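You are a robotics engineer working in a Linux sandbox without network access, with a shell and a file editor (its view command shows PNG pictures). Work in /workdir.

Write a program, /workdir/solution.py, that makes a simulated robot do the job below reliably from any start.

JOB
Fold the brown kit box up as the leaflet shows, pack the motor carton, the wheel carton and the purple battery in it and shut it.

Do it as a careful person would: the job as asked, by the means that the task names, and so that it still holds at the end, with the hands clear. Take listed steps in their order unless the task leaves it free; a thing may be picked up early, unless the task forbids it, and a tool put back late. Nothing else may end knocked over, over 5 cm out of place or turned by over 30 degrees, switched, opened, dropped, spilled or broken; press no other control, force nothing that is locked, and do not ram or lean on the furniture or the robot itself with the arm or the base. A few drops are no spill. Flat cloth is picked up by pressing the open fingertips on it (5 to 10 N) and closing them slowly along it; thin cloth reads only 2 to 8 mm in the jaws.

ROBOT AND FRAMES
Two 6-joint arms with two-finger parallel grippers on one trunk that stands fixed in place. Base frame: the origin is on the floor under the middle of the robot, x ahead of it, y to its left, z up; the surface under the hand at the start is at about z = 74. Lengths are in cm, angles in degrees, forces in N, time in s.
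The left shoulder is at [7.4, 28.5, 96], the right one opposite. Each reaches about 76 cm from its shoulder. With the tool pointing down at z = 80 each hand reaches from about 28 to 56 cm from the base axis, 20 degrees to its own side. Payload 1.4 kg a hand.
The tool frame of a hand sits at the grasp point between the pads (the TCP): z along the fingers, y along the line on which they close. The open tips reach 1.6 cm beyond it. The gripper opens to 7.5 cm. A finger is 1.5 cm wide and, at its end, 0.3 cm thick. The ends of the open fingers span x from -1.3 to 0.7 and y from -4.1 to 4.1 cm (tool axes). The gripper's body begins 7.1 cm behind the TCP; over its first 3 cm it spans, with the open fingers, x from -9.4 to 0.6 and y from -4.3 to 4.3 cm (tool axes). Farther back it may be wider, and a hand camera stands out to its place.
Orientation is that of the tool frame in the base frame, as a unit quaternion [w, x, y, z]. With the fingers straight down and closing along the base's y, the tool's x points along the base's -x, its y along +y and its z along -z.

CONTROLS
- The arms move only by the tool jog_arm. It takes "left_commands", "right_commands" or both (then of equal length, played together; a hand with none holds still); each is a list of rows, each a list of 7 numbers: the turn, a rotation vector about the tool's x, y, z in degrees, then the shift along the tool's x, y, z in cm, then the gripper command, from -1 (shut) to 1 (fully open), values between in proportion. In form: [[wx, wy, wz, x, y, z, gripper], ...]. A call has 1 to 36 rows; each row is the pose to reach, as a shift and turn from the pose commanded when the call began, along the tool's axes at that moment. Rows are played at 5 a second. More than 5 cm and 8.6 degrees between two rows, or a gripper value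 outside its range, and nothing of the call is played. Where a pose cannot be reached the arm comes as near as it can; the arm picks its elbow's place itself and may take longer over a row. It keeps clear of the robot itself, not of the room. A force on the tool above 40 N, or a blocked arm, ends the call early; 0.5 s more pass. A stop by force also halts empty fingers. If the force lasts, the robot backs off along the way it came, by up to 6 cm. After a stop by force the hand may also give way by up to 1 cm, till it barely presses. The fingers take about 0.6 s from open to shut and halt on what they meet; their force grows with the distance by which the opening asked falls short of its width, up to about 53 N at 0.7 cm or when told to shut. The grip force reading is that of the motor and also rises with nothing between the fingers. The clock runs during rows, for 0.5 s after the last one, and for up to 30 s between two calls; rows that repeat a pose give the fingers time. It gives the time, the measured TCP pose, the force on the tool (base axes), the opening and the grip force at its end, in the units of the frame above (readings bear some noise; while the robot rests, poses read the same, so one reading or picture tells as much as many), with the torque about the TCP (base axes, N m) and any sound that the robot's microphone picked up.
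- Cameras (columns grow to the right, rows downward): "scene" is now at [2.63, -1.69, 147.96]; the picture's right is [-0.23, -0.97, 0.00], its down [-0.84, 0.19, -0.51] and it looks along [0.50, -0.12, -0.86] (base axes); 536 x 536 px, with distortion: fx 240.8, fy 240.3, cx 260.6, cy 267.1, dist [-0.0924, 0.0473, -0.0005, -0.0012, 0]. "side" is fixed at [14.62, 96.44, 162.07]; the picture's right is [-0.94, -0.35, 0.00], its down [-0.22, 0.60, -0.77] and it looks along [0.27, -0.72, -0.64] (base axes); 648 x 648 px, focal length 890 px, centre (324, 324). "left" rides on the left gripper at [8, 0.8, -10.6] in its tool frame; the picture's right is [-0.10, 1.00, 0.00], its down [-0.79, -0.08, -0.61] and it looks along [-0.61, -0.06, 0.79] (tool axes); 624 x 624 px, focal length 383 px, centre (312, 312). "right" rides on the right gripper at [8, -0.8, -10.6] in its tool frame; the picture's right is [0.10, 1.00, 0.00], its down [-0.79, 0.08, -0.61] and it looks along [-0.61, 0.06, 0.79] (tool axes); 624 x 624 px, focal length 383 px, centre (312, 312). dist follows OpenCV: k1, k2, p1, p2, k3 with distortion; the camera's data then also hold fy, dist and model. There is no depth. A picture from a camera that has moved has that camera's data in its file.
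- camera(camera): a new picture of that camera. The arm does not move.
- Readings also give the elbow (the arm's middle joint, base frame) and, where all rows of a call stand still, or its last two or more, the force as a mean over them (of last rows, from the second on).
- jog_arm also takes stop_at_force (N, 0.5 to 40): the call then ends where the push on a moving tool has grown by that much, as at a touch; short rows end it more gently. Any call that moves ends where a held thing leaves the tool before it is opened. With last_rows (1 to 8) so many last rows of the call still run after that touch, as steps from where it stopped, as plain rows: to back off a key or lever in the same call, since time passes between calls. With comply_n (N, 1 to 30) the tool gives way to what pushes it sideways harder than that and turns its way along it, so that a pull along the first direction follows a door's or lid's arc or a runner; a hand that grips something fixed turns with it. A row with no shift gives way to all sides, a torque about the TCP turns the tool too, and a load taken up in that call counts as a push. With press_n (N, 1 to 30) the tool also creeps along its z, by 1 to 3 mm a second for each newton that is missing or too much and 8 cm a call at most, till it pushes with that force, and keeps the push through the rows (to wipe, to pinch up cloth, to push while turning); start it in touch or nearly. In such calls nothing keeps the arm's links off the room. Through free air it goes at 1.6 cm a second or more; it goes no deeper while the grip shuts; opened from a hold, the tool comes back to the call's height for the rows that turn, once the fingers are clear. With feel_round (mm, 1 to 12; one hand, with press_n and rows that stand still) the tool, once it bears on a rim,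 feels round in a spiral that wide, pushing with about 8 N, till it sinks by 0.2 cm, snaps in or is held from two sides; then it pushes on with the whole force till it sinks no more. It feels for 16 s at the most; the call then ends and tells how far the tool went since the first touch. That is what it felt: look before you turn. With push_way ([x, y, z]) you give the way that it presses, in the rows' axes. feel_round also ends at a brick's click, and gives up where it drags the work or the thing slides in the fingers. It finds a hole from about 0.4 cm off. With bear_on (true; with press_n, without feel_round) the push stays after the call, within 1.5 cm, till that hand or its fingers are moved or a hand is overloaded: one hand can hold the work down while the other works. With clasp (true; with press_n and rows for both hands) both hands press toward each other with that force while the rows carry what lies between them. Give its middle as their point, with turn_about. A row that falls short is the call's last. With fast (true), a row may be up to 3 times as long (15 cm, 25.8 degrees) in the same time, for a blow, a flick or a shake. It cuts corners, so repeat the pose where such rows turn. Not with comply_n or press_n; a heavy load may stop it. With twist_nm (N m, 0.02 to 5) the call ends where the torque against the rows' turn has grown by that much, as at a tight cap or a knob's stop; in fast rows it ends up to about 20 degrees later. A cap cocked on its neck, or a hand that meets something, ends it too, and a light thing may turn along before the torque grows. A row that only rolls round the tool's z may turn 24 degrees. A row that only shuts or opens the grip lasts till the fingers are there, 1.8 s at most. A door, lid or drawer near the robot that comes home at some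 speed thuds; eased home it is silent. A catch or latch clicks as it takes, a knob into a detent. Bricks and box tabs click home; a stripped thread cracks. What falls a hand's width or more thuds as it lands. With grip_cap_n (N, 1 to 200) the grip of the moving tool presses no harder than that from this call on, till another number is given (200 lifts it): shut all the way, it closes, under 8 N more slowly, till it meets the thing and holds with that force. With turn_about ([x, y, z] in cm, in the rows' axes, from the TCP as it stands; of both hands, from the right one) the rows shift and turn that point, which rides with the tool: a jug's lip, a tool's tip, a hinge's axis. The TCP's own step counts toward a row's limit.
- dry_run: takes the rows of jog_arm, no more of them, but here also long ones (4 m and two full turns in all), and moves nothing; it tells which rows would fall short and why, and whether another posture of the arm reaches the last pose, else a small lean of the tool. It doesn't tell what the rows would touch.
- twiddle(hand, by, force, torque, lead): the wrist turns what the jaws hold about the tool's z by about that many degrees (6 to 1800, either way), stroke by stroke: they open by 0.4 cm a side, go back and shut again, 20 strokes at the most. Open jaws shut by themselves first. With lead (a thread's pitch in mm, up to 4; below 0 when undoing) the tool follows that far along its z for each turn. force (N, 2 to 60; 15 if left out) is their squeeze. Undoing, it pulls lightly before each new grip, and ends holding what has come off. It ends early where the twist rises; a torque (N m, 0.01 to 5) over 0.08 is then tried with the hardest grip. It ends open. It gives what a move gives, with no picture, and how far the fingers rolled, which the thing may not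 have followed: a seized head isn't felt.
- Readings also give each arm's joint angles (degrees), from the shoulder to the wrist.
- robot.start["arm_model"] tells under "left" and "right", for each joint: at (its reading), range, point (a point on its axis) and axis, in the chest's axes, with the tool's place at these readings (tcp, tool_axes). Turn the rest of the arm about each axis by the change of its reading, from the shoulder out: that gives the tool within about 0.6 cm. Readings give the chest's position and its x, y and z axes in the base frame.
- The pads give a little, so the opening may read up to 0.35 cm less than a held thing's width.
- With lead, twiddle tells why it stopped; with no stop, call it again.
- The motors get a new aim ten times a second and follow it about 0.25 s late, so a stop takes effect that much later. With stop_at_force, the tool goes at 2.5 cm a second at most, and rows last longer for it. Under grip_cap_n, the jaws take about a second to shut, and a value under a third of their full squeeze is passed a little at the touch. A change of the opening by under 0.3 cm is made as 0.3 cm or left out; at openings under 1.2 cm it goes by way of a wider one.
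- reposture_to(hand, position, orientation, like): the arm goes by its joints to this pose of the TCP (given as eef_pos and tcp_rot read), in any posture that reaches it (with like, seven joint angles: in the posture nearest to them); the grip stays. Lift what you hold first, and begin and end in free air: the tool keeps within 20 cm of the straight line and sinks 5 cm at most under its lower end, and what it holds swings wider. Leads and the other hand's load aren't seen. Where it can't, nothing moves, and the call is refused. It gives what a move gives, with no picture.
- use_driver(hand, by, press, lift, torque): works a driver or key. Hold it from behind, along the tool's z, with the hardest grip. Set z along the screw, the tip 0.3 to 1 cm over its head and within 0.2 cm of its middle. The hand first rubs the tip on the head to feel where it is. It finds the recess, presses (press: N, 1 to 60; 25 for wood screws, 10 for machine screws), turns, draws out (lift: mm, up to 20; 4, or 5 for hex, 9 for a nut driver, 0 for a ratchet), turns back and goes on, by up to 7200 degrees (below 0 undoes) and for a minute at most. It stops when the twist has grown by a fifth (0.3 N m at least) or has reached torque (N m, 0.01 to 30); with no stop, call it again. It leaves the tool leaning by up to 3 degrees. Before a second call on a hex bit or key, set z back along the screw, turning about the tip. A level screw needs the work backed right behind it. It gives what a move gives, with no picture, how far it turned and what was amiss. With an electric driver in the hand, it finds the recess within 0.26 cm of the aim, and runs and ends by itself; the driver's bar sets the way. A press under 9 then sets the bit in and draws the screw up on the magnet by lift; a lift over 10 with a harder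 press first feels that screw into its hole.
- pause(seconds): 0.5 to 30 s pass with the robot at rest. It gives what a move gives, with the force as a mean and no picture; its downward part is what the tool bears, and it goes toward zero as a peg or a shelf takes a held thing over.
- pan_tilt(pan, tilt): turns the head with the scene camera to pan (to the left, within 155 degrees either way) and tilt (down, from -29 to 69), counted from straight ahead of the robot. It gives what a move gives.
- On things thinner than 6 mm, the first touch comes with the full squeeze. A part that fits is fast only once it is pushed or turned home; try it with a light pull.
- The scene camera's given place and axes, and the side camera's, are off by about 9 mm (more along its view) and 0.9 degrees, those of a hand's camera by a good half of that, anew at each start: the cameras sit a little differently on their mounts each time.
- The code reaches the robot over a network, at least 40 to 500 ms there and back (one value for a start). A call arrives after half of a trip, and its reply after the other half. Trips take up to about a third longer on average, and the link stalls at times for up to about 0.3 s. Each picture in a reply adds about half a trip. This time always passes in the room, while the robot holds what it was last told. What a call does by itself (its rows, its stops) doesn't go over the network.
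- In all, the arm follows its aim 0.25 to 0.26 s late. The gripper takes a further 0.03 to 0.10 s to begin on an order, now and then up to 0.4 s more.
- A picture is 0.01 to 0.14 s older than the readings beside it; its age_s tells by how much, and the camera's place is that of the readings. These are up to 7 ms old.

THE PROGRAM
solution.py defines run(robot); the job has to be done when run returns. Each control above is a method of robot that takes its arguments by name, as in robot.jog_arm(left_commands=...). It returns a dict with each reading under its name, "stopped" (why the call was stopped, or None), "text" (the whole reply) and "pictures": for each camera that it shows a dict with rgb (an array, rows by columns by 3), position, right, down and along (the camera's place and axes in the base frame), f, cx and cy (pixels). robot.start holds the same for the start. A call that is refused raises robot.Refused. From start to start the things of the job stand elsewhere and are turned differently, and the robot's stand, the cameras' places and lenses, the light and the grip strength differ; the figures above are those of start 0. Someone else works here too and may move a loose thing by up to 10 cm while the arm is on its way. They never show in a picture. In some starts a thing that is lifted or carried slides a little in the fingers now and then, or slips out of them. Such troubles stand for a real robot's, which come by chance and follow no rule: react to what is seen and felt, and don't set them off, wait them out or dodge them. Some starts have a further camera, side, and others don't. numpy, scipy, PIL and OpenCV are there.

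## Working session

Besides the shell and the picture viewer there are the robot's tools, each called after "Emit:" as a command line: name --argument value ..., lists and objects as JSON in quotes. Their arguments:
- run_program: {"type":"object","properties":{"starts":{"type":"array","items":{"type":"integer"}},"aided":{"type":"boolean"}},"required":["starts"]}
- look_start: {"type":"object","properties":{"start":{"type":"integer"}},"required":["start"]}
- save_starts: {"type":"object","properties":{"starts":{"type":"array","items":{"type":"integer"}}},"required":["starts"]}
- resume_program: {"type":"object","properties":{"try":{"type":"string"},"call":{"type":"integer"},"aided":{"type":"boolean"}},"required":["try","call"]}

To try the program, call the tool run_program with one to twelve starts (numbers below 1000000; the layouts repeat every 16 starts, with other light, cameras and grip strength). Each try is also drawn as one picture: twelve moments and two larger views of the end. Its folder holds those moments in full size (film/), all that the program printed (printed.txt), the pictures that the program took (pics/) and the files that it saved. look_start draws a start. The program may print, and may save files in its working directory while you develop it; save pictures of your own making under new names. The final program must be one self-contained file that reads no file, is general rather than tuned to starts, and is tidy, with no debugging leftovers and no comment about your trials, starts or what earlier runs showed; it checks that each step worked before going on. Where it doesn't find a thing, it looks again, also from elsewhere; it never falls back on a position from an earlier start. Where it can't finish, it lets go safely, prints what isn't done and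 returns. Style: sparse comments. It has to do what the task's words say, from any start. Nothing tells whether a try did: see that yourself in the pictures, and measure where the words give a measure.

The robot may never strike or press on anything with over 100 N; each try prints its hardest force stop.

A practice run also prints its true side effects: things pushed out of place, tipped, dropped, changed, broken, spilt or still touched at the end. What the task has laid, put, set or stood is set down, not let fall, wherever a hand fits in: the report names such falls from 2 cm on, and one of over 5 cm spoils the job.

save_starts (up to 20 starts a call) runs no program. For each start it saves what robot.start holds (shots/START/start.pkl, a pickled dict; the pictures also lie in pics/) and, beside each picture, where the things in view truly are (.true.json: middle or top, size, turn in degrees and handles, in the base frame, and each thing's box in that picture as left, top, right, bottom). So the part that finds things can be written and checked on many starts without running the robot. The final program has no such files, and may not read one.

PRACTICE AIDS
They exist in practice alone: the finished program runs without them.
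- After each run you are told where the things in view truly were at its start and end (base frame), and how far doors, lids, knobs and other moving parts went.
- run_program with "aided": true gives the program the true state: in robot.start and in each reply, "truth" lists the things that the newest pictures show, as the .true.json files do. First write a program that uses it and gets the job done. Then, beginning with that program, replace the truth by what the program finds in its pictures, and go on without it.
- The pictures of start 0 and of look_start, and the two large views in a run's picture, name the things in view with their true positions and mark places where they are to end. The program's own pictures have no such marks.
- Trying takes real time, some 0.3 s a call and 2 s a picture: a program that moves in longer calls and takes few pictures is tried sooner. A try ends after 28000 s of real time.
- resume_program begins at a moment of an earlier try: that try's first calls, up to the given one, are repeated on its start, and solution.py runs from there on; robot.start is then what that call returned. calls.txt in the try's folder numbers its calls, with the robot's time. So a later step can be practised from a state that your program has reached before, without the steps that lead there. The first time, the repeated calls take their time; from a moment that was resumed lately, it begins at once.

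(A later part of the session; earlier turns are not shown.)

```bash
cd /workdir && sed -n 560,1130p solution.py
```

```text
        mount = self.mount if mount is None else mount
        return p + R @ (eye[0] + mount[:3]), R @ turned(mount[3:]) @ eye[1]


class Body:
    def __init__(self, robot):
        self.robot, self.head, self.table, self.clicks, self.gains = robot, None, None, 0, {}
        self.arm = {h: Arm(h, robot.start) for h in HANDS}

    def use(self, table):
        self.table = table
        for arm in self.arm.values():
            arm.table = table

    def call(self, control, **arguments):
        try:
            reply = getattr(self.robot, control)(**arguments)
        except self.robot.Refused as why:
            raise Trouble(f'{control} was refused: {why}')
        self.clicks += sum(line.count('click') for line in reply['text'].splitlines() if line.startswith('heard'))
        for arm in self.arm.values():
            if arm.name + '_eef_pos' in reply:
                arm.read(reply)
        return reply

    def settle(self, hand, aim):
        """Goes to the aim through free air, and so learns the commanded pose anew."""
        arm = self.arm[hand]
        before, goal = arm.q, arm.joints(aim)
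        if goal is None:
            raise Trouble(f'the {hand} hand cannot reach {aim.p.round(1)}')
        p, R = fk(hand, goal)
        self.call('reposture_to', hand=hand, position=p.tolist(), orientation=R_quat(R))
        arm.sent, arm.way, arm.unsure = goal, np.clip((goal - before) / SLACK, -1, 1), False
        arm.aim = Aim(*arm.pose(), arm.aim.gap, at=np.zeros(3)).on(TIP)

    def allows(self, hand, aim):
        """Whether the robot's own check lets the arm come down to the aim from above."""
        arm = self.arm[hand]
        above, goal = arm.joints(aim.shifted(8 * Z)), arm.joints(aim)
        if above is None or goal is None:
            return False
        rows = [arm.row(q, aim.gap) for q in (*np.linspace(arm.sent, above, 7), goal)]
        return f'row {len(rows)}:' not in self.call('dry_run', **{hand + '_commands': rows})['text']

    def recover(self, hands=HANDS):
        """Draws the hands back from whatever they touch."""
        hands = [h for h in hands if self.arm[h].unsure or self.arm[h].aim.p[2] < TABLE + 19.5]
        rows = {h + '_commands': [[0, 0, 0, 0, 0, -back, min(self.arm[h].gap + 1.5, OPEN) / 3.75 - 1]
                                  for back in (0, 0, 2, 4, 6)] for h in hands}
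        if rows:
            self.call('jog_arm', **rows, grip_cap_n=200)
        for h in hands:
            arm = self.arm[h]
            for shift in (0, 2, 5), (4, 4, 4), (2, 9, 8):
                arm.rest()
                with contextlib.suppress(Trouble):
                    self.settle(h, arm.reachable(arm.aim.shifted(V(1, SIDE[h], 1) * shift)))
                    break

    def go(self, step=2.0, turn=4.5, rows=1, hold=0, by_joints=False, **options):
        """Moves the named hands together through an aim or a list of aims each."""
        goals = {h: options.pop(h) for h in HANDS if h in options}
        goals = {h: [self.arm[h].aim, *map(self.arm[h].reachable, g if isinstance(g, list) else [g])]
                 for h, g in goals.items()}
        paths = {h: [] for h in goals}
        for k in range(max(map(len, goals.values())) - 1):
            legs = {h: (g[min(k, len(g) - 1)], g[min(k + 1, len(g) - 1)]) for h, g in goals.items()}
            n = max(max(np.linalg.norm(b.tcp - a.tcp) / step, np.linalg.norm(rotvec(a.R.T @ b.R)) / turn,
                        np.linalg.norm(b.F - a.F) / 2.5, rows) for a, b in legs.values())
            for h, (a, b) in legs.items():
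                shares = np.linspace(0, 1, math.ceil(n) + 1)[1:]
                if by_joints:
                    q0, q1 = ik(h, a.tcp, a.R), ik(h, b.tcp, b.R)
                    if q1 is None:
                        raise Trouble(f'the {h} hand cannot reach {b.p.round(1)}')
                    paths[h] += [Aim(*fk(h, q0 + (q1 - q0) * t), b.gap, at=np.zeros(3)).on(b.at) for t in shares]
                else:
                    paths[h] += [a.towards(b, t) for t in shares]
        return self.play({h: p + p[-1:] * hold for h, p in paths.items()}, **options)

    def play(self, paths, spare=2.0, **options):
        """Plays the aims row by row. If a call ends at card sliding out of the fingers or at a row that falls a little
        short, the rest follows."""
        hands = list(paths)
        now, plan = [(self.arm[h].sent,) for h in hands], []
        for k, row in enumerate(zip(*[self.arm[h].commands(paths[h]) for h in hands])):
            poses = [(fk(h, a[0]), fk(h, b[0])) for h, a, b in zip(hands, now, row)]
            n = math.ceil(max(max(np.linalg.norm(a[0] - b[0]) / 4.6, np.linalg.norm(rotvec(a[1].T @ b[1])) / 8.0, 1)
                              for a, b in poses))
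            plan += [(k, [(a[0] + (b[0] - a[0]) * (i + 1) / n, *b[1:]) for a, b in zip(now, row)]) for i in range(n)]
            now = row
        size = math.ceil(len(plan) / math.ceil(len(plan) / 36))
        for first in range(0, len(plan), size):
            numbers, part = zip(*plan[first:first + size])
            commands = {h + '_commands': [self.arm[h].row(row[k][0], row[k][2].gap) for row in part]
                        for k, h in enumerate(hands)}
            reply = self.call('jog_arm', **commands, **options)
            slid = re.findall(r'row (\d+).*left the tool', reply['stopped'] or '')
            short = np.array(re.findall(r'row (\d+):[^)]*short by ([\d.]+) cm and ([\d.]+)', reply['text']),
                             float).reshape(-1, 3)
            last = int(min([len(part), *map(int, slid), *short[:, 0]])) - 1
            for h, row in zip(hands, part[last]):
                self.arm[h].sent, self.arm[h].way, self.arm[h].aim = row
                self.arm[h].unsure |= bool(short.size)
            spare -= np.maximum(short[:, 1],
                                0.2 + short[:, 2] / 8).sum() if short.size else 9 * ('out of reach' in reply['text'])
            if reply['stopped'] or spare < 0:
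                paths = {h: paths.get(h, [arm.aim] * len(paths[hands[0]])) for h, arm in self.arm.items()}
                for arm in self.arm.values():
                    arm.rest()
                if spare < 0 or not slid:
                    raise Trouble(reply['stopped'] or 'a move fell short')
            if slid or short.size:
                return self.play({h: p[numbers[last] + 1:] or p[-1:] for h, p in paths.items()}, spare, **options)
        return reply

    def swing(self, **goals):
        self.go(step=3.0, turn=5.5, hold=2, by_joints=True, **goals)
        for h in goals:
            arm = self.arm[h]
            if arm.unsure or abs(arm.strain()).max() > 2:
                self.settle(h, arm.aim)
            else:
                arm.learn()

    def view(self, camera):
        """A picture from a camera that has come to rest."""
        arm = self.arm.get(camera)
        for _ in range(5):
            view = View(self.call('camera', camera=camera)['pictures'][camera])
            if not arm or np.linalg.norm(arm.eye(view)[0] - arm.lens) < 0.4:
                break
            self.call('pause', seconds=3)
        if camera not in self.gains:
            self.gains[camera] = balance(view)
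        cardish(view, self.gains[camera])
        view.arm, view.blind = arm, np.array(arm.blind if arm else False)
        view.free *= ~view.blind
        if arm:
            view.q, view.eye = arm.q, arm.eye(view)
            view.p, view.R = arm.camera(view.q, view.eye)
        elif self.head:
            view.p, view.R = self.head
        return view


# ---- Finding the blank and calibrating

PARKED = {'left': Aim((27, 42, 98), DOWN, OPEN), 'right': Aim((27, -32, 98), DOWN, OPEN)}


class Box:
    """Where the box is believed to stand, and how far each panel is folded."""
    def __init__(self, *place):
        self.angles, self.tries, self.shoves = {n: 0.0 for n in NAMES[1:]}, collections.Counter(), 0
        self.move(*place)

    def move(self, x, y, yaw, tilt=0.0):
        """The tilt is about the front wall's foot."""
        self.place, self.tilt, self.R = V(x, y, yaw), tilt, rot(Z, yaw) @ rot(X, tilt)
        self.o = V(x, y, TABLE) + (self.R - rot(Z, yaw)) @ V(0, 8.8, 0)

    def moved(self, *place):
        other = Box(*place)
        other.angles, other.tries, other.shoves = dict(self.angles), self.tries, self.shoves
        return other

    def way_to(self, goal):
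        here = V(*self.place, self.tilt)
        return [self.moved(*(here + (V(*goal, 0)[:4] - here) * t)) for t in np.linspace(0, 1, 6)[1:]]

    def folded(self, angles):
        other = self.moved(*self.place, self.tilt)
        other.angles.update(angles)
        return other

    def outline(self):
        return placed(self.angles)[2] @ self.R.T + self.o

    def at(self, *uvw):
        return self.o + self.R @ np.ravel(uvw)

    def local(self, p):
        return (p - self.o) @ self.R

    def aim(self, p, R, gap=0.0, F=(0, 0, 0), at=TIP):
        return Aim(self.at(p), self.R @ R, gap, self.R @ F, at)


def off(box, goal, reach, turn):
    d = box.place - goal[:3]
    return np.hypot(*d[:2]) > reach or abs((d[2] + 180) % 360 - 180) > turn


def fit_blank(view, guesses, spread, sigmas, least=0.85):
    """The camera's pose over the flat blank: score, pose, and the information on shifts and turns about a point ahead
    of it."""
    best = None
    ahead = view.R[:, 2] * 15
    for x, y, yaw in guesses:
        B = rot(Z, yaw)
        pivot, arm, R = B.T @ (view.p + ahead - (x, y, TABLE)), -B.T @ ahead, B.T @ view.R
        state = lambda d: ([(pivot + d[:3] + turned(d[3:]) @ arm, turned(d[3:]) @ R)], {})
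        d, info, (score,) = refine([view], state, np.zeros(6), spread, sigmas)
        if best is None or score.sum() > best[0].sum():
            best = score, state(d)[0][0], info
    return best if len(best[0]) > 50 and best[0].mean() > least else None


def find_blank(body):
    """The flat blank as the scene camera places it, the view, and that camera's pose in the blank's frame."""
    for pan, tilt, least in (None, None, 0.85), (10, 55, 0.8), (25, 62, 0.8), (-10, 62, 0.75), (10, 62, 0.55):
        if pan is not None:
            body.call('pan_tilt', pan=pan, tilt=tilt)
        view = body.view('scene')
        guesses = search(view, V(42, 8, TABLE), 26, np.arange(-180, 180, 2), 3)
        fit = fit_blank(view, guesses, V(3, 3, 1, 0.7, 0.7, 3), (2, 1.5, 1, 1), least)
        if fit:
            p, R = fit[1]
            yaw = rotvec(view.R @ R.T)[2]
            aside = rot(Z, yaw) @ (p - R[:, 2] * p[2] / R[2, 2])
            return Box(*(view.ground(view.K[:2, 2], TABLE) - aside)[:2], yaw), view, fit[1]
    raise Trouble('the flat box was not found')


def fingertips(arm, views):
    """The ends of the open fingers in the picture and on the tool. The hand is dark in every view, and is masked from
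    now on."""
    red = np.max([cv2.GaussianBlur(v.rgb[..., 0].astype(np.float32), (0, 0), 0.5) for v in views], 0)
    arm.blind = cv2.dilate((red < 0.58 * np.median(red[:len(red) // 3])).astype(np.uint8), np.ones((11, 11))) > 0
    ends, found = np.array([(0.5, s * (OPEN / 2 + 0.15), 1.55) for s in (-1, 1)]), []
    for corner in views[0].project(ends, views[0].eye).astype(int) - 40:
        w = cv2.resize(red[corner[1]:corner[1] + 90, corner[0]:corner[0] + 80],
                       None, fx=4, fy=4, interpolation=cv2.INTER_CUBIC)
        dark = w < (np.percentile(w[200:], 5) + np.median(w[:200])) / 2
        labels = cv2.connectedComponents(cv2.morphologyEx(dark.astype(np.uint8), cv2.MORPH_OPEN, np.ones((9, 9))))[1]
        ys, xs = np.nonzero(labels == np.bincount(labels[-1], minlength=2)[1:].argmax() + 1)
        if not len(ys):
            raise Trouble('a fingertip does not show in its camera')
        found.append(corner + V(xs[ys < ys.min() + 16].mean() + 0.5, ys.min()) / 4 - 0.5)
    return np.array(found), ends


def survey_poses(arm, box, count):
    """Poses over the blank that differ widely in their joints, the first looking straight down."""
    poses = []
    for v, out, across, roll in itertools.product((-6, 8), (0.1, 0.5, 0.9), (-0.5, 0, 0.5), (-90, -45, 0, 45, 90)):
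        target = box.at(0, v, 0)
        radial = unit(target - (6, 30 * SIDE[arm.name], TABLE))
        R = tool(radial * out + np.cross(Z, radial) * across - Z, rot(Z, roll) @ -radial)
        aim = Aim(target - R[:, 2] * 11 / math.sqrt(-R[2, 2]) - R[:, 0] * 2, R, OPEN)
        parts = aim.p + np.array([(8, 0, -12), (-9, 0, -12), (0, 0, -20)]) @ R.T
        if arm.free(aim, 12) and parts[:, 0].min() > 24 and parts[:, 2].min() > TABLE + 10:
            poses.append((aim, arm.joints(aim), (R @ V(-0.3, 0, 0.95))[2]))
    if len(poses) < count:
        raise Trouble(f'the box is out of the {arm.name} hand\'s reach')
    chosen = [min(poses, key=lambda p: p[2])]
    novelty = lambda p: min(np.linalg.norm((p[1] - c[1]) * (2, 2, 2, 1, 1, 0.6)) for c in chosen)
    while len(chosen) < count:
        chosen.append(max(poses, key=novelty))
    return [c[0] for c in chosen]


def adjust(body, box, rough, sightings, tips):
    """Fits the joints' errors, the cameras' mounts and the blank's place to all that was seen."""
    def misses(x):
        B, out = rot(Z, x[2]), [(x[:3] - rough) / (1.5, 1.5, 0.9)]
        for h, errors in zip(HANDS, x[3:].reshape(2, 12)):
            out.append(errors / np.repeat([3.5, 0.5, 0.5], [6, 3, 3]))
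            for view, (p, R), weight in sightings[h]:
                P, C = view.arm.camera(view.q, view.eye, errors[:6], errors[6:])
                P, C = B.T @ (P - (*x[:2], TABLE)), B.T @ C
                out.append(weight @ np.r_[P + 15 * C[:, 2] - p - 15 * R[:, 2], rotvec(C @ R.T)])
            if h in tips:
                view, pixels, ends = tips[h]
                out.append((view.project(ends, (view.eye[0] + errors[6:9], turned(errors[9:]) @ view.eye[1]))
                            - pixels).ravel())
        return np.concatenate(out)
    x = np.concatenate([box.place] + [np.r_[a.offset, a.mount] for a in body.arm.values()])
    x = least_squares(misses, x, loss='soft_l1', f_scale=2.0, x_scale='jac', max_nfev=30).x
    box.move(*x[:3])
    for arm, errors in zip(body.arm.values(), x[3:].reshape(2, 12)):
        arm.offset, arm.mount = errors[:6], errors[6:]
        arm.aim = Aim(*fk(arm.name, arm.sent - arm.way * arm.slack + arm.sag + arm.offset),
                      arm.aim.gap, at=np.zeros(3)).on(TIP)


def calibrate(body, box):
    rough, sightings, tips = box.place, {h: [] for h in HANDS}, {}
    for h, arm in body.arm.items():
        views = []
        for aim in survey_poses(arm, box, 10):
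            body.swing(**{h: aim})
            view = body.view(h)
            views.append(view)
            fit = fit_blank(view, [box.place], V(1, 1, 1, 2, 2, 2), (6, 4, 3, 2, 1.5, 1)) if sightings[h] else None
            fit = fit or fit_blank(view, search(view, box.o, 7, box.place[2] + np.arange(-12, 13, 1.5), 4),
                                   V(3, 3, 3, 6, 6, 3), (10, 8, 6, 4, 3, 2, 1.5, 1, 1))
            if fit:
                noise = np.linalg.inv(fit[2] + 1e-3 * np.eye(6)) + np.diag(np.repeat([0.12, 0.3], 3) ** 2)
                sightings[h].append((view, fit[1], np.linalg.cholesky(np.linalg.inv(noise)).T))
                if len(sightings[h]) >= 6:
                    tips[h] = (view, *fingertips(arm, views))
                adjust(body, box, rough, sightings, tips)
            if h in tips:
                break
        else:
            raise Trouble(f'the {h} camera did not make out the flat box')
        body.swing(**{h: PARKED[h]})


class Table:
    """The x of the table's brink, of the near edge of what the hands can use and of the leaflet's foot, the y of the
    table's right end, and the places that other things cover."""
    ys = np.arange(-62, 66, 0.5)

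    def __init__(self, view, box):
        P = plane(np.arange(12, 80, 0.5), self.ys, TABLE)
        red, blue = (view.sample(view.rgb[..., k].astype(np.float32), view.project(P)) + 8 for k in (0, 2))
        warm = 1 - blue / red
        usual = lambda a: np.median(a[(abs(P[..., 0] - box.o[0]) < 8) & (warm > 0.25)])
        wood = (warm > 0.7 * usual(warm)) & (red > 0.4 * usual(red))
        uncovered = (abs(box.local(P)[..., :2] - (0, 7.4)) > (15.5, 28)).any(-1) & (P[..., 1] > -42)
        rise = np.maximum(cv2.filter2D(red - blue, -1, V(-1, -1, 0, 1, 1)[None]), 0) * uncovered
        lines = itertools.product(np.arange(12, 56, 0.5), np.arange(-0.16, 0.161, 0.01))
        column, _ = max(lines, key=lambda l: rise[np.arange(len(self.ys)),
                                                  np.round(l[0] + l[1] * (self.ys - 12)).astype(int)].sum())
        self.brink = P[0, 0, 0] + column / 2
        self.edge = max(self.brink, STAND[0] + 6)
        bare = ((warm > 0.85 * usual(warm)) & wood & (P[..., 0] > self.edge)).sum(1) > 12
        self.end = self.ys[self.ys < -38][~bare[self.ys < -38]].max(initial=-62)
        beside = (P[..., 0] > self.edge
                  + 1) & (abs(P[..., 1] - 5) < 41) & (abs(box.local(P)[..., :2] - (0, 7.4)) > (12, 25)).any(-1)
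        solid = lambda mask: cv2.morphologyEx((mask & beside).astype(np.uint8), cv2.MORPH_OPEN, np.ones((3, 3))) > 0
        white = solid((warm < 0.7 * usual(warm)) & (blue > 1.3 * usual(blue)) & (P[..., 0] > 44))
        self.things = P[solid(warm < 0.1) | white][:, :2]
        labels = cv2.connectedComponents(white.astype(np.uint8))[1]
        leaflet = labels == np.bincount(labels[white], minlength=2)[1:].argmax() + 1
        self.foot = cv2.erode(np.where(leaflet, P[..., 0], 200).min(1), np.ones((17, 1))).ravel()

    def clearance(self, points):
        """How far the points keep from a wall at the table's end and from the leaflet, which leans back and is 27 cm
        high."""
        x, y, z = (points - TABLE * Z).T
        return np.minimum(np.maximum((np.interp(y, self.ys, self.foot) - x) * 0.88 + z * 0.47, z - 27),
                          y - self.end + 3)

    def gap(self, place, low, high):
        """How far the things keep from a rectangle in the frame of a box at that place; below zero if they reach into
        it."""
        q = (self.things - place[:2]) @ rot(Z, place[2])[:2, :2]
        return np.maximum(low - q, q - high).max(1).min(initial=9)

    def spot(self, box, x, y, near, low, high):
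        """The place closest to (x, y) that lies `near` behind the edge and has the rectangle free; None if the box
        stands about as well."""
        def cost(p, spare=0.0):
            short = np.maximum(V(self.edge + near - p[0], -self.gap(p, low, high)) + spare, 0)
            away = V(p[0] - x, p[1] - y, (p[2] + 180) % 360 - 180) / (3, 3.5, 5)
            return away @ away + short @ (short + 1.5)
        best = min((V(a, b, 0) for a in np.arange(32, 46.1, 0.5) for b in np.arange(4, 19.1, 0.5)),
                   key=lambda p: cost(p, 0.6))
        return best if cost(box.place) > cost(best) + 1.5 + 1.5 * box.shoves ** 2 else None


def survey(body):
    """Finds the blank and draws it to where it will be folded; there it serves to calibrate the arms and the
    cameras."""
    for h in HANDS:
        body.settle(h, PARKED[h])
    for _ in range(16):
        box, view, _ = find_blank(body)
        body.use(Table(view, box))
        before, goal = box.place, tray_place(body, box)
        try:
            if goal is not None and off(box, goal, 3, 9):
                drag(body, box, goal)
            else:
                calibrate(body, box)
                again, view, (p, R) = find_blank(body)
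                if not off(again, before, 0.8, 1.5):
                    body.head = view.p, view.R = box.at(p), box.R @ R
                    body.use(Table(view, box))
                    return box
        except Trouble as why:
            print(f'survey: {why}')
            body.recover()
        body.swing(**PARKED)
    raise Trouble('the flat box could not be brought into reach and measured')


# ---- Reading the folds

WAYS = 12


def line_maps(view):
    """Per direction, the log odds that an edge of the model belongs at each pixel: a tolerant map and a sharp one."""
    stroke, tolerances = (2.9, (6, 3)) if view.arm else (1.8, (2, 1))
    g = cv2.GaussianBlur(view.grey, (0, 0), 0.9)
    gx, gy, xx, xy, yy = (cv2.Sobel(g, -1, *d, ksize=3) for d in ((1, 0), (0, 1), (2, 0), (1, 1), (0, 2)))
    free, maps = view.free.astype(np.float32), np.zeros((2, WAYS, *g.shape), np.float16)
    blur = lambda a, sigma: cv2.blur(cv2.blur(a, (int(1.2 * sigma) * 2 + 1,) * 2), (int(1.2 * sigma) * 2 + 1,) * 2)
    cover = {sigma: blur(free, sigma) + 1e-3 for sigma in (16, *tolerances)}
    mean = lambda a, sigma: blur(a * free, sigma) / cover[sigma]
    u, v = np.mgrid[-5:6, -5:6][::-1]
    for k, way in enumerate(np.arange(WAYS) * np.pi / WAYS):
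        c, s = math.cos(way), math.sin(way)
        kernel = np.exp(-0.5 * ((u * c + v * s) / stroke) ** 2 - 0.5 * ((v * c - u * s) / 0.4) ** 2).astype(np.float32)
        kernel *= kernel > 0.1
        along = lambda a: cv2.filter2D(cv2.filter2D(a, -1, kernel), -1, kernel) / kernel.sum() ** 2
        strength = cv2.magnitude(along(c * gy - s * gx) / 2,
                                 np.maximum(along(s * s * xx - 2 * s * c * xy + c * c * yy), 0) * 1.5)
        strength = np.maximum(strength - 0.35 * abs(along(c * gx + s * gy)), 0) / 0.05
        odds = 1 - 1 / (1 + strength * strength * strength)
        usual = mean(odds, 16) + 0.08
        maps[:, k] = [np.log(0.45 + mean(odds, t) / usual) * free for t in tolerances]
    return maps


def lookup(view, maps, ends):
    """What the maps give for pieces of edge, from their two ends in the camera's frame."""
    a, b = (q[..., :2] / np.maximum(q[..., 2:], 1) * view.K.diagonal()[:2].astype(q.dtype) for q in ends)
    d, at = b - a, ((a + b) / 2 + view.K[:2, 2] + 0.5).astype(int)
    way = np.round(np.arctan2(d[..., 1], d[..., 0]) * (WAYS / np.pi)).astype(int) % WAYS
    within = ((at >= 0) & (at < maps.shape[:0:-1])).all(-1)
    at *= within[..., None]
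    return maps[way, at[..., 1],
                at[..., 0]].astype(np.float32) * within * np.minimum(np.hypot(d[..., 0], d[..., 1]) / 11, 1)


def pieces(angles):
    """The panels' frames, and the middle and half length of each piece of edge."""
    F, middles, halves = frames(angles), [], []
    shape = np.broadcast_shapes(*map(np.shape, angles.values()))
    for k, (R, t) in enumerate(F.values()):
        R = np.broadcast_to(R, shape + (3, 3)).swapaxes(-1, -2)
        middles.append(SITE_AT[SITE_PANEL == k] @ R + t[..., None, :])
        halves.append(SITE_HALF[SITE_PANEL == k] @ R)
    return F, np.concatenate(middles, -2), np.concatenate(halves, -2)


def rate(views, poses, angles, level):
    """How well the views show the box with these angles, which may be arrays of guesses."""
    F, P, half = pieces(angles)
    fit = sum((lookup(v, v.maps[level], [(P + s * half - p) @ R for s in (-1, 1)]) * ~hidden(F, p, P)).sum(-1)
              for v, (p, R) in zip(views, poses))
    return fit + 20 * np.minimum(P[..., 2].min(-1) + 0.5, 0)


def sweep(views, box, reach, step, turns, level, count=1):
    """The likeliest places of the box around its present one."""
    F, P, half = pieces(box.angles)
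    axis = np.arange(-reach, reach + 0.01, step)
    shifts = np.array(list(itertools.product(axis, axis, [0])))
    fits = np.zeros((len(turns), len(shifts)))
    for view in views:
        shown = np.flatnonzero(~hidden(F, box.local(view.p), P))[::1 + (len(shifts) > 200)]
        for fit, turn in zip(fits, turns):
            b = box.moved(*(box.place + (0, 0, turn)), box.tilt)
            ends = [((P[shown] + s * half[shown]) @ b.R.T + b.o - view.p) @ view.R for s in (-1, 1)]
            fit += lookup(view, view.maps[level],
                          [q.astype(np.float32) + (shifts @ view.R).astype(np.float32)[:, None] for q in ends]).sum(1)
    places = (box.place + shifts + np.reshape(turns, (-1, 1, 1)) * Z).reshape(-1, 3)
    fits, best = fits.ravel(), []
    for _ in range(count):
        best.append(places[fits.argmax()])
        fits[(abs(places - best[-1]) < (2.5, 2.5, 7)).all(1)] = -np.inf
    return best


RANGES = {'side': (0, 126), 'ear': (-56, 126), 'front wall': (0, 91), 'wall top': (0, 91), 'inner wall': (0, 101),
          'back wall': (-8, 91), 'lid': (-20, 97), 'flap': (-56, 121), 'wing': (-8, 121)}
RANGES = {n: next(r for k, r in RANGES.items() if n.endswith(k)) for n in NAMES[1:]}


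def seen_from(views, box):
    return [(box.local(v.p), box.R.T @ v.R) for v in views]


def surprise(expected, angles):
    """The cost of angles that lie far from all that are expected."""
    values, weight = expected
    return weight * np.log1p((np.abs(np.subtract.outer(angles, values)).min(-1) / 7) ** 2)


def bend(views, box, expected, level):
    """Tries each crease over its whole range, and chained ones in pairs; an angle that is not expected has to show
    clearly."""
    poses = seen_from(views, box)
    pairs = [p for p in (('back wall', 'lid'), ('front wall', 'wall top'), ('wall top', 'inner wall'))
             if set(p) <= set(expected) and not level]
    for names in pairs + [(n,) for n in expected]:
        axes = [np.arange(*RANGES[n], 6 if len(names) == 2 else 4 - level) for n in names]
        if len(names) == 2:
            axes = [a[surprise(expected[n], a) < 5.6] for a, n in zip(axes, names)]
        grids = np.meshgrid(*(np.r_[a, box.angles[n]] for a, n in zip(axes, names)))
        guesses = {n: grid.ravel() for n, grid in zip(names, grids)}
        fit = rate(views, poses, {**box.angles, **guesses},
                   level) - sum(surprise(expected[n], a) for n, a in guesses.items())
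        box.angles.update({n: a[fit.argmax()] for n, a in guesses.items()})


def polish(views, box, loose, sigmas):
    """Fits place and angles to the edges, allowing for small errors in the cameras' poses. Returns the edges'
    scores."""
    n = 3 + len(loose)

    def state(x):
        b = box.moved(*x[:3], box.tilt)
        return ([(p + d[:3], R @ turned(d[3:])) for (p, R), d in zip(seen_from(views, b), x[n:].reshape(-1, 6))],
                {**box.angles, **dict(zip(loose, x[3:]))})
    x = np.r_[box.place, [box.angles[k] for k in loose], np.zeros(6 * len(views))]
    spread = np.concatenate([(1, 1, 3), [3] * len(loose),
                             *[np.repeat((0.15 if v.arm else 0.3, 0.3), 3) for v in views]])
    x, _, scores = refine(views, state, x, spread, sigmas)
    box.move(*x[:3], box.tilt)
    box.angles.update(zip(loose, x[3:]))
    return scores


def perceive(views, box, expected, reach=12, turn=15):
    """The state of the box that fits the views best, searched for around the given one, and how well its edges show."""
    for v in views:
        v.maps = line_maps(v)
    found = []
    for place in sweep(views, box, reach, 1.0, np.arange(-turn, turn + 1, 3), 0, 2):
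        b = box.moved(*place)
        b.move(*sweep(views, b, 1.5, 0.5, np.arange(-3, 3.1, 1.5), 0)[0])
        bend(views, b, expected, 0)
        b.move(*sweep(views, b, 0.75, 0.25, np.arange(-2, 2.1, 1), 1)[0])
        found.append((rate(views, seen_from(views, b), b.angles, 1)
                      - sum(surprise(e, b.angles[n]) for n, e in expected.items()), len(found), b))
    b = max(found)[2]
    bend(views, b, expected, 1)
    for v in views:
        del v.maps
    return b, np.concatenate(polish(views, b, list(expected), (4, 3, 2, 1.5, 1))).mean()


def expectations(box, before, trouble):
    """For each crease that can move: its angles before and after the step, and how much it takes to believe another."""
    loose = [n for n in box.angles if ('lid' not in n if before['inner wall'] < 85 else n not in LOCKED)]
    return {n: ((before[n], box.angles[n]), 1.5 if before[n] != box.angles[n] else 2.5 if trouble else 4.5)
            for n in loose}


def overlook(box, hand, x=-7):
    """A place above the box from which the hand's camera looks along it."""
    height = max(TABLE + 20, box.outline()[:, 2].max() + 7) if hand == 'left' else TABLE + 20
    y = box.place[1] + 17 * SIDE[hand] + 2 + 10 * (hand == 'left' and x > 0 and box.angles['inner wall'] > 85)
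    return Aim((min(box.place[0] + x, 47 + 2 * SIDE[hand]), y, height),
               tool(V(0.1, 0, -1), V(x / 50, SIDE[hand], 0)), OPEN)


def take_views(body, box, stations):
    low = {h: arm.aim.eased() for h, arm in body.arm.items() if arm.aim.p[2] < TABLE + 9}
    if low:
        body.go(**{h: aim.shifted(0, 3 * SIDE[h], TABLE + 10 - aim.p[2]) for h, aim in low.items()})
    views = []
    for x in stations:
        body.swing(**{h: overlook(box, h, x) for h in HANDS})
        views += [body.view(camera) for camera in HANDS + ('scene',) * (not views)]
    return views


def look(body, box, before, trouble):
    """Brings the belief about the box up to date. Where it fits poorly or stands far off, the hands look again from
    elsewhere."""
    expected = expectations(box, before, trouble)
```

```bash
cd /workdir && sed -n 1130,1160p solution.py; echo ...; sed -n '/^def tow/,/^SPOTS/p' solution.py | head -480
```

```text
    expected = expectations(box, before, trouble)
    for stations, reach, turn in ((5, -7), 12, 15), ((3, -4), 14, 36), ((7, -9), 24, 72):
        try:
            views = take_views(body, box, stations)
        except Trouble as why:
            print(f'look: {why}')
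            body.recover()
            continue
        found, quality = perceive(views, box, expected, reach, turn)
        near = not off(found, box.place, 5, 12)
        if quality > 0.7:
            box.move(*found.place)
            box.angles = found.angles
        if quality > (0.95 if reach < 13 else 0.7) and (near or reach > 20):
            return views
        expected = {n: ((*values, box.angles[n]), min(weight, 1.5)) for n, (values, weight) in expected.items()}
    raise Trouble('the box could not be made out')


# ---- Seeing the things to pack

ITEMS = {'motor carton': (6.2, 3.2, 3.0), 'wheel carton': (4.4, 4.4, 2.4), 'purple battery': (4.8, 2.6, 1.7)}
HEADROOM = 4.5
CUBE = np.array(list(itertools.product((-0.5, 0.5), (-0.5, 0.5), (0, 1))))
CUBE_TOP = np.array(list(itertools.product(*[np.linspace(-0.5, 0.5, 6)] * 2, [1])))


def hues(view):
    """How much redder and bluer than the wood each pixel is, and where the colour of each thing shows."""
    c = np.log(cv2.GaussianBlur(view.rgb.astype(np.float32), (0, 0), 1.1 if view.arm else 0.7) + 8)
    hue = c[..., ::2] - c[..., 1:2]
...
def tow(body, box, goal):
    """Moves the box by its far wall."""
    where = dict(v=2.5, lean=15)
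    take_wall(body, box, 'right', 88, **where)
    beyond = goal + np.clip(goal - box.place, -0.4, 0.4)
    body.go(left=[wall_grip(b, 'right', 88, **where) for b in box.way_to(beyond)], hold=2)
    box.move(*goal)
    let_go(body, 'left')


def let_go(body, hand, gap=3.0):
    aim = body.arm[hand].aim.eased()
    body.go(**{hand: [aim, aim.but(gap=gap), aim.but(gap=gap), aim.but(gap=gap).shifted(-6 * aim.R[:, 2])]}, rows=2)


def pinching(body, hand):
    return 0.1 < body.arm[hand].gap < 0.5


def start_near_side(body, box, tilt=70):
    """Holds the near wall on the table and swings the rest of the blank up about its crease."""
    hold = box.aim((-10.9, -3, CARD), leaning('right', 20, np.interp(box.place[0], (34.5, 37), (5, 12))),
                   0, -15 * Z, V(0.6, 0, 1.6))
    take_wall(body, box, 'right', 90)
    body.swing(right=hold.eased(5 * Z))
    body.go(right=[hold.eased(), hold.but(F=-9 * Z)], step=1.2)
    swing = [wall_grip(box, 'right', 90 + t / 3, tilt=t).eased() for t in np.linspace(0, tilt, 8)]
    body.go(left=swing, right=hold, hold=4)
    body.go(left=swing[:2:-1], right=hold)
    body.go(right=[hold.eased(), hold.eased(V(-2, -3, 5))], step=1.2)
    body.go(left=swing[2::-1])
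    let_go(body, 'left')
    box.angles['left side'] = 28


def swing_ear(body, box, name, top=168):
    """Swings an ear in over the floor with a shut hand, well past square so that it stays there."""
    hand = 'right' if 'front' in name else 'left'
    first = box.angles[name]
    c = Crease(box, name, 0, 4.2)
    c.o = c.o + c.t * (2.0 - c.o[2]) / c.t[2]
    R = leaning(hand, 31)

    def aim(a, push=1.5, clear=0.0, radius=4.2):
        towards = c.way(a + 90)
        reach = max((R @ V(x, y, 0)) @ towards for x in (0.6, -1.6) for y in (0.6, -0.6))
        return box.aim(c.at(a, radius) - towards * (reach + clear), R, 0, towards * push, V(0, 0, 1.6))
    beside = aim(first, 0, 2.0)
    body.swing(**{hand: beside.shifted(7 * Z)})
    body.go(**{hand: beside}, step=1.2)
    body.go(**{hand: [aim(first, 0, clear) for clear in (1.7, 1.3, 0.7)]
               + [aim(a) for a in np.r_[np.arange(first, top, 12), top, top, top]]}, step=1.2)
    back = [aim(a, push, radius=radius)
            for a, push, radius in ((150, 1, 3.6), (125, 0.6, 3.2), (100, 0, 3.1), (75, 0, 3.1))]
    body.go(**{hand: back + [back[-1].shifted(7 * Z)]}, step=1.5)
    box.angles[name] = 90


def flatten(body, box, name):
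    """Presses the front or back wall down on the table, since the ears pass only just above it."""
    hand, c = 'right' if 'front' in name else 'left', Crease(box, name, 0, 4.2)
    down = [box.aim(c.at(a) + CARD * Z, tool(V(0.3, -0.2 * SIDE[hand], -1), -X))
            for a in np.linspace(box.angles[name], 0, 3)]
    body.swing(**{hand: down[0].shifted(8 * Z)})
    body.go(**{hand: down + [down[-1].but(F=-11 * Z)] * 6 + [down[-1], down[-1].shifted(8 * Z)]}, step=1.2)
    box.angles[name] = 0


def fold_front_ear(body, box, side):
    if box.angles['front wall'] > 8 or box.tries['fold front ear ' + side] > 1:
        flatten(body, box, 'front wall')
    take_wall(body, box, side, 82, v=5.5, lean=32)
    swing_ear(body, box.folded({side + ' side': 82}), side + ' front ear')
    body.go(left=wall_grip(box, side, 94, v=5.5, lean=32), hold=2)
    let_go(body, 'left')
    box.angles.update({side + ' side': 88, side + ' front ear': 90})


def start_front(body, box, tilt=38):
    """Holds the front wall on the table and swings the rest of the box up about its crease."""
    hold = box.aim((2, -12.0, CARD), leaning('right', 36, 6), 0, -13 * Z, V(0.6, 0, 1.6))
    grip = take_wall(body, box, 'right', 90, v=5.5, lean=36)
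    body.swing(right=hold.eased(8 * Z))
    body.go(right=[hold.eased(), hold.but(F=-9 * Z)], step=1.2)
    swing = [grip.eased().about(box.at(0, -8.65, 0), box.R @ X, t) for t in np.linspace(0, tilt, 6)]
    body.go(left=swing, right=hold, hold=3)
    body.go(left=swing[:2:-1], right=hold)
    body.go(right=[hold.eased(), hold.eased(V(0, -5, 8))], step=1.2)
    body.go(left=swing[2::-1] + [grip])
    let_go(body, 'left')
    box.angles['front wall'] = 18


def on_flap(box, wall, top, inner, radius, force=0.0, slope=None, room=None, lean=20):
    """The right hand's inner fingertip on the inner wall; with room, the outer one stands that far from the front
    wall."""
    c = Crease(box.folded({'front wall': wall, 'wall top': top}), 'inner wall', 0, 4.45)
    front, total = Crease(box, 'front wall', 0, 4.8), wall + top + inner
    R = rot(X, lean) @ tool(V(0.04, 0, -1), -X)
    across = R[:, 1] * np.sign(R[1, 1])
    facing = inner + max(80 - total, 0)
    tip = c.at(inner) - (4.45 - radius) * c.way(facing)
    normal = front.way(wall + 90)
    gap = 0.0 if room is None else np.clip(((tip - front.at(wall)) @ normal + room) / (across @ normal), 0, OPEN)
    along = c.way(facing + 90) if slope is None else Y * cos(slope) + Z * sin(slope)
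    return box.aim(tip, R, gap, along * force, V(-0.2, np.sign(R[1, 1]) * (gap / 2 + 0.3 * (total < 160)), 1.6))


def roll_front(body, box):
    """Pushes the front wall upright, rolls the inner wall over the ears, and squeezes the two till the tabs click."""
    wall, top, inner = (box.angles[n] for n in ('front wall', 'wall top', 'inner wall'))
    hold = holder(box, 'left', 0, 3, 38, 0)
    beside = on_flap(box, wall, top, inner, 2.7).shifted(-2 * box.R @ Y)
    land(body, 'right', [beside.eased(2 * Z), beside], hold)
    up = [on_flap(box, a, top + 3, inner + 3, 2.3, 3, room=np.interp(a, (35, 85), (0, 5)) if a > 35 else None)
          for a in np.arange(wall, 86, 10)]
    over = [on_flap(box, 91, a, 8, 2.2, 4.5, -a * 1.05, 4.6 - a / 25) for a in (10, 25, 40, 55) if a > top]
    down = [on_flap(box, 91, *row) for row in (
        (70, 9, 2.3, 5.5, -72, 1.8), (85, 10, 2.4, 6.5, -80, 0.9), (92, 22, 2.6, 7, -80, 0.3),
                                               (94, 32, 2.8, 7, -75, 0.1, 15),
        (96, 42, 3.3, 6, -70, 0, 8), (96, 52, 4.2, 5, -70, 0, 3))]
    box.angles.update(LOCKED)
    push(body, 'right', up + over + down + down[-1:] * 2, hold, step=0.6)
    if not any(squeeze_front(body, box, first) for first in (0, 1, 1)):
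        raise Trouble('the inner wall did not go down')
    body.go(left=[hold.eased(), hold.eased(V(0, 5, 7))], step=1.5)
    seat_tabs(body, box)


def astride(box, height, gap=0.0):
    return box.aim((0, -8.3, height), tool(V(0.04, 0, -1), -X), gap, V(0, 0, 0), V(-0.2, 0, 1.6))


def squeeze_front(body, box, first):
    """Works the inner fingertip down past the inner wall's edge, with wider jaws and a harder push at each stage, and
    shuts the jaws."""
    for gap, force in ((2.8, 4), (3.3, 12), (3.8, 16))[first:]:
        body.go(right=astride(box, 0.5, gap).shifted((gap / 2 - 0.5) * box.R @ Y).but(F=-force * Z), rows=3, hold=2)
        if box.local(body.arm['right'].place())[2] < 1.15:
            break
    body.go(right=astride(box, 0.5), rows=4, hold=3)
    return 0.55 < body.arm['right'].gap < 1.35


def seat_tabs(body, box):
    """Rocks a light grip on the doubled wall, which draws the inner wall down, till both tabs have clicked."""
    grip = astride(box, 0.8)
    rock = [grip.about(box.at(0, -8.3, 2.8), box.R @ X, -lean).but(F=-12 * Z) for lean in (18, 0)]
    for height, squeeze in (0.8, 14), (2.6, 7), (0.8, 10), (2.6, 5):
        body.go(right=[astride(box, height, body.arm['right'].aim.gap), astride(box, height)], rows=2, hold=4)
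        body.go(right=rock * 2 + [grip], turn=2.5, grip_cap_n=squeeze)
        body.go(right=grip.but(gap=3), hold=3, grip_cap_n=200)
        if body.clicks >= 2:
            break
    body.go(right=[astride(box, 0.8, 5), astride(box, 11, 5)], rows=3)


def lock_front(body, box):
    body.swing(right=astride(box, 9, 4))
    body.go(right=astride(box, 0.8, 4), step=1.2)
    seat_tabs(body, box)


def box_grip(box):
    return box.aim((1, -8.3, 1.2), tool(V(0.36, 0, -1), -X), 0, -3 * Z, V(-0.2, 0, 1.6))


def slide(body, box, *goal):
    """Moves the box that the right hand holds. If the goal includes a tilt, the left hand makes way for the lid."""
    way = box.way_to(goal)
    if way[-1].tilt > box.tilt:
        body.swing(left=overlook(way[-1], 'left'))
    box.move(*goal)
    body.go(right=[box_grip(b) for b in way], hold=2)


@contextlib.contextmanager
def holding(body, box, goal=None):
    """The right hand shuts on the doubled front wall and moves the box to the goal. Whatever happens then, it sets the
    box down again."""
    grip = box_grip(box)
    body.swing(right=grip.eased(7 * Z).but(gap=4))
    body.go(right=grip.eased().but(gap=4), step=1.2)
    body.go(right=grip, hold=4, grip_cap_n=200)
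    if not 0.55 < body.arm['right'].gap < 1.35 or np.linalg.norm(body.arm['right'].place() - grip.p) > 2.5:
        raise Trouble('the front wall was missed')
    try:
        if goal is not None:
            slide(body, box, *goal)
        yield
    except Trouble:
        body.recover(['left'])
        body.arm['right'].aim = body.arm['right'].aim.but(gap=0)
        raise
    finally:
        if box.tilt:
            slide(body, box, *box.place)
        let_go(body, 'right', 4)


def move_box(body, box, goal):
    with holding(body, box, goal):
        pass


def lid_place(body, box):
    return body.table.spot(box, 39, 10, 13.5, (-12, -14), (14, 34))


def fold_back_ears(body, box):
    with holding(body, box, lid_place(body, box)):
        flatten(body, box, 'back wall')
        for side in HANDS:
            if box.angles[side + ' back ear'] < 84:
                swing_ear(body, box, side + ' back ear')


def flap_grip(box, angles, slant=38):
    """The left hand shut on the lid's flap, from its free edge."""
    box = box.folded(angles)
    c = Crease(box, 'lid flap', 0, 3.95)
    way = c.way(box.angles['lid flap'])
    return box.aim(c.o + 1.3 * way, tool(X * sin(slant) - way * cos(slant), -X), 0, (0, 0, 0), V(-0.2, 0, 1.6))


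def slope(box):
    return box.angles['back wall'] + box.angles['lid']


def take_flap(body, box):
    """Tips the box forward as far as it takes to get the lid off the table, and shuts the left hand on the flap."""
    if slope(box) + box.angles['lid flap'] < 28:
        slide(body, box, *box.place, 33 - slope(box) - box.angles['lid flap'])
    first = flap_grip(box, {'back wall': box.angles['back wall'] - box.tilt / 12})
    body.swing(left=first.shifted(-5 * first.R[:, 2] + 6 * Z).but(gap=OPEN))
    body.go(left=[first.shifted(-5 * first.R[:, 2]).but(gap=OPEN), first.but(gap=OPEN)], step=1.2)
    body.go(left=first, rows=5, hold=3)
    if not pinching(body, 'left'):
        raise Trouble('the flap was missed')


def lead_flap(body, box, path, **options):
    """Both hands go through rows of tilt, back wall, lid and flap angles and a pull."""
    boxes = [box.moved(*box.place, row[0]) for row in path]
    pulls = [flap_grip(b, dict(zip(('back wall', 'lid', 'lid flap'), row[1:4]))).but(F=b.R @ V(0, -1, 3) * row[4])
             for b, row in zip(boxes, path)]
    body.go(left=pulls, right=[box_grip(b) for b in boxes], **options)
    box.move(*box.place, path[-1][0])


def raise_back(body, box):
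    with holding(body, box, lid_place(body, box)):
        take_flap(body, box)
        rows = (0.6, 16, 9, 0, 0), (0.25, 30, 18, 0, 0), (0, 42, 26, 0, 0), (0, 58, 30, -5, 0.5), (0, 78, 34, -14, 1)
        lead_flap(body, box, [(box.tilt * share, *row) for share, *row in rows], hold=2)
        lead_flap(body, box, [(0, 56, 28, 0, 0), (0, 38, 10, 0, 0)])
        let_go(body, 'left', 5)
    box.angles.update({'back wall': 36, 'lid': 4, 'lid flap': 0})


def fold_flap(body, box, top=124):
    with holding(body, box, lid_place(body, box)):
        take_flap(body, box)
        lead_flap(body, box, [(0, 33, 5, a, 0) for a in np.linspace(box.angles['lid flap'], top, 11)], hold=2)
        set_crease(body, 15)
        lead_flap(body, box, [(0, 33, 5, a, 0) for a in np.linspace(top, 76, 4)])
        let_go(body, 'left', 4)
    box.angles.update({'back wall': 35, 'lid': 4, 'lid flap': 73})


def wing_grip(box, side, angle, slant, least=0, gap=0.0, clear=0.0):
    """The left hand's outer pad on a wing of the lid, from the wing's upper end. The jaws are rolled by the least angle
    or more."""
    c, up = Crease(box, side + ' lid wing', 26, 3.95), frames(box.angles)['lid'][0] @ Y
    way = c.way(max(angle, least))
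    R = tool(-up * cos(slant) - way * sin(slant), -way)
    pad = V(0.6, -np.sign(R[:, 1] @ c.way(angle + 90)) * gap / 2, 1.6)
    return box.aim(c.o + 2.2 * c.way(angle) - clear * c.way(angle + 90), R, gap, (0, 0, 0), pad)


def wing_roll(arm, box, side, top=112):
    """The merit of the best roll of a wing that is in reach, the way of the open jaws to it, and the grips along the
    roll."""
    now, best, room = box.angles[side + ' lid wing'], (0, [], []), 3 + 3 * box.tries[f'fold wing {side}']
    for skip, slant in itertools.product((0, 15, 30, 45), (14, 4, 28, 40, -6)):
        first = now + skip
        around = wing_grip(box, side, now, slant, first, 6, 3 * cos(skip))
        beside = around.shifted(-SIDE[side] * skip / 30 * box.R @ X)
        back = beside.shifted(-4.5 * around.R[:, 2])
        approach = [back.shifted(6 * Z), back, beside, around]
        if top - skip / 3 > best[0] + 2 and all(arm.free(aim, room) for aim in approach[1:]):
            angles = np.linspace(first, top, 10)
            grips = list(itertools.takewhile(lambda grip: arm.free(grip, 5),
                                             (wing_grip(box, side, a, slant) for a in angles)))
            if grips and angles[len(grips) - 1] - skip / 3 > best[0]:
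                approach += [wing_grip(box, side, a, slant, first, 3) for a in np.linspace(now, first, 3)]
                best = angles[len(grips) - 1] - skip / 3, approach, grips
    return best


def wing_place(body, box, side):
    """The place and tilt of the box at which the left wrist can roll that wing; None if it stands about as well."""
    table = body.table
    merit = lambda b: wing_roll(body.arm['left'], b, side)[0] - abs(b.place - box.place) @ (0.5, 0.2, 0.1) - b.tilt / 4
    places = [box.moved(*p, max(steep - slope(box), 0))
              for *p, steep in itertools.product((*range(35, 44, 3), box.place[0]), (6, 10), (0, 9, 18), (38, 50))]
    places = [b for b in places if table.gap(b.place, (-10, -10), (10, 10)) > 0
              and b.place[0] > table.edge + 9 and b.outline()[:, 0].min() > STAND[0] + 1.5]
    if not places:
        raise Trouble('there is no room to turn the box')
    best = max(places, key=merit)
    return V(*best.place, best.tilt) if merit(best) > merit(box) + 3 else None


def fold_wing(body, box, side):
    """Shuts the left hand on a wing and rolls the wrist."""
    with holding(body, box, wing_place(body, box, side)):
        _, approach, grips = wing_roll(body.arm['left'], box, side)
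        if not grips:
            raise Trouble(f'the {side} wing is out of reach')
        body.swing(left=approach[0])
        body.go(left=approach[1:], step=1.2)
        body.go(left=grips[0], hold=3, grip_cap_n=50)
        body.go(left=grips[0], grip_cap_n=200)
        if not pinching(body, 'left'):
            raise Trouble(f'the {side} wing was missed')
        body.go(left=grips, right=box_grip(box).but(F=-10 * Z), hold=2)
        set_crease(body, 10)
        body.go(left=grips[::-1][:6])
        let_go(body, 'left', 4)
    box.angles[side + ' lid wing'] = 56


def press_wing(body, box, side):
    """One fingertip pins the lid to the table, and the shutting jaws draw the other over the wing and press it flat."""
    inward = X * SIDE[side]

    def aim(gap, down=0.0, share=0.0, pin=3.6):
        lean = np.interp(gap, (1.8, 3.0, 5, OPEN), (14, 28, 29, 11))
        R = tool(-inward * sin(lean) - Z * cos(lean), Y)
        lid, place = frames({n: box.angles[n] * share for n in ('back wall', 'lid')})['lid']
        force = down * (np.interp(gap, (2, 3.5, 5, 6.5), (0, 0.15, 0.15, 0)) * inward - Z)
        return box.aim(lid @ (V(0, 22.5, CARD) - pin * inward) + place, R, gap,
                       force, V(0, np.sign(R[:, 1] @ inward) * gap / 2, 1.6))
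    wide = max(2.9 + 3.95 * cos(box.angles[side + ' lid wing']), 3.6)
    with holding(body, box, lid_place(body, box)):
        body.swing(left=aim(OPEN, 0, 1, wide).shifted(8 * Z))
        hover = [aim(OPEN, 0, share, pin).shifted(0.7 * Z)
                 for share, pin in ((1, wide), (0.5, wide), (0, wide), (0, 3.3))]
        body.go(left=hover, step=1.2, hold=2)
        body.go(left=[aim(OPEN), aim(OPEN, 14)], hold=1)
        over = [aim(gap, 22) for gap in np.arange(7, 1.7, -0.4)]
        body.go(left=over + over[-1:] * 5 + [aim(1.8, 12)])
        body.go(left=[aim(gap, 10) for gap in (3, 4, 5, 6, OPEN)] + [aim(OPEN), aim(OPEN).shifted(9 * Z)])
    box.angles.update({side + ' lid wing': 96, 'back wall': 1, 'lid': 1})


def on_lid(box, back, lid, radius, force=0.0, ahead=0.0):
    """The left hand's shut fingertips on the outside of the lid."""
    c = Crease(box.folded({'back wall': back}), 'lid', 0, radius)
    lean = np.interp(box.tilt + back + lid, (50, 70, 100, 180), (58, 61, 50, 25)) + box.tilt
    R = rot(X, -lean) @ tool(V(0.5, 0, -1), -X)
    return box.aim(c.at(lid) - 0.3 * c.way(lid + 90), R, 0, force * c.way(lid + 90) - ahead * Y, V(-0.2, 0, 1.6))


def round_lid(box, aim):
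    """The left hand drawn back from the lid, and from there raised upright above it."""
    back = aim.eased(rot(Z, box.place[2]) @ V(0, 7, 2))
    return back, back.shifted(10 * Z).but(R=tool(V(0.2, -0.4, -1), -X))


def shoehorn(box, lean):
    """The right hand astride the front wall: the outer finger is a stop for the box, the back of the inner one leads
    the flap in."""
    R, gap = rot(X, lean) @ tool(V(0.3, 0, -1), -X), 1.22 + lean / 40
    return box.aim((1, -8.9, 4.2), R, gap, Y, V(-0.2, -np.sign(R[1, 1]) * gap / 2, 1.6))


def shut_lid(body, box):
    """Pushes the lid over from behind, by short moves so as to notice a jam. The shoehorn is steepened once the flap
    has met it."""
    back, lid = box.angles['back wall'], box.angles['lid']
    height = lambda: box.local(body.arm['left'].place())[2]
    horn = shoehorn(box, 35)
    body.swing(right=horn.eased(box.R @ V(0, -3, 6)))
    body.go(right=[horn.eased(box.R @ V(0, -1, 0.5)), horn.eased()], step=1)
    behind = on_lid(box, back - 10, lid, 14)
    body.swing(left=round_lid(box, behind)[1])
    body.go(left=[round_lid(box, behind)[0], behind])
    if lid < 11 and box.tries['shut lid'] < 2:
        up = (back + 8, lid + 6, 13.5, 1), (62, 24, 12, 1.5), (78, 26, 9, 2.5), (90, 28, 6.5, 3.5)
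    else:
        # A soft crease would fold first and set the wings on the ears, so the back wall is pushed up at its top.
        up = ((back + 6, lid + 6, 13.5, 1), (50, 18, 12, 1), (55, 14, 6, 2), (60, 10, 1.5, 3.5), (74, 10, 0.8, 4),
              (90, 10, 0.8, 5.5), (90, 20, 3.5, 3), (90, 28, 7, 2.5))
    body.go(left=[on_lid(box, *row) for row in up], right=horn, step=1.2, hold=2)
    body.go(left=[on_lid(box, 90, angle, 6.5, 4, 1.5) for angle in (35, 44, 52, 58)], step=0.7, hold=2)
    clear = bool(height() < 10.1)
    for lean, angle, force, ahead in ((35, 65, 4, 1.5), (27, 72, 7, 1.5), (19, 77, 10, 1.5),
                                      (19, 78, 11, -2), (16, 79, 13, -4.5)) * clear:
        horn = shoehorn(box, lean)
        body.go(left=on_lid(box, 90, angle, 6.5, force, ahead), right=horn, rows=3, hold=2)
        if height() < 6.5:
            return press_lid(body, box, horn)
    body.go(left=[on_lid(box, *row) for row in ((90, 60, 6.5), (90, 28, 6.5), (70, 20, 9), (45, 10, 13))])
    body.go(left=list(round_lid(box, body.arm['left'].aim)), right=horn.eased(-8 * horn.R[:, 2]))
    box.angles.update({'back wall': 50, 'lid': 38} if clear else {'back wall': 29, 'lid': 16})
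    raise Trouble('the lid jammed')


def press_lid(body, box, horn):
    """Draws the shoehorn out from under the lightly held lid, and only then presses the lid home."""
    box.angles.update({'back wall': 88, 'lid': 93, 'lid flap': 86})
    for angle, force, pull in (80, 6, 3.5), (78, 3, 6), (74, 2, 9):
        body.go(left=on_lid(box, 90, angle, 6.5, force), right=horn.eased(-pull * horn.R[:, 2]), rows=6, hold=2)
        if box.local(body.arm['right'].place())[2] > 6:
            break
    body.go(left=on_lid(box, 90, 90, 6.5, 12), hold=3)
    leave(body, 10)


# ---- Packing

SPOTS = {'motor carton': (3.8, 0.8), 'wheel carton': (-3.4, 3.7), 'purple battery': (-3.4, -2.8)}
```

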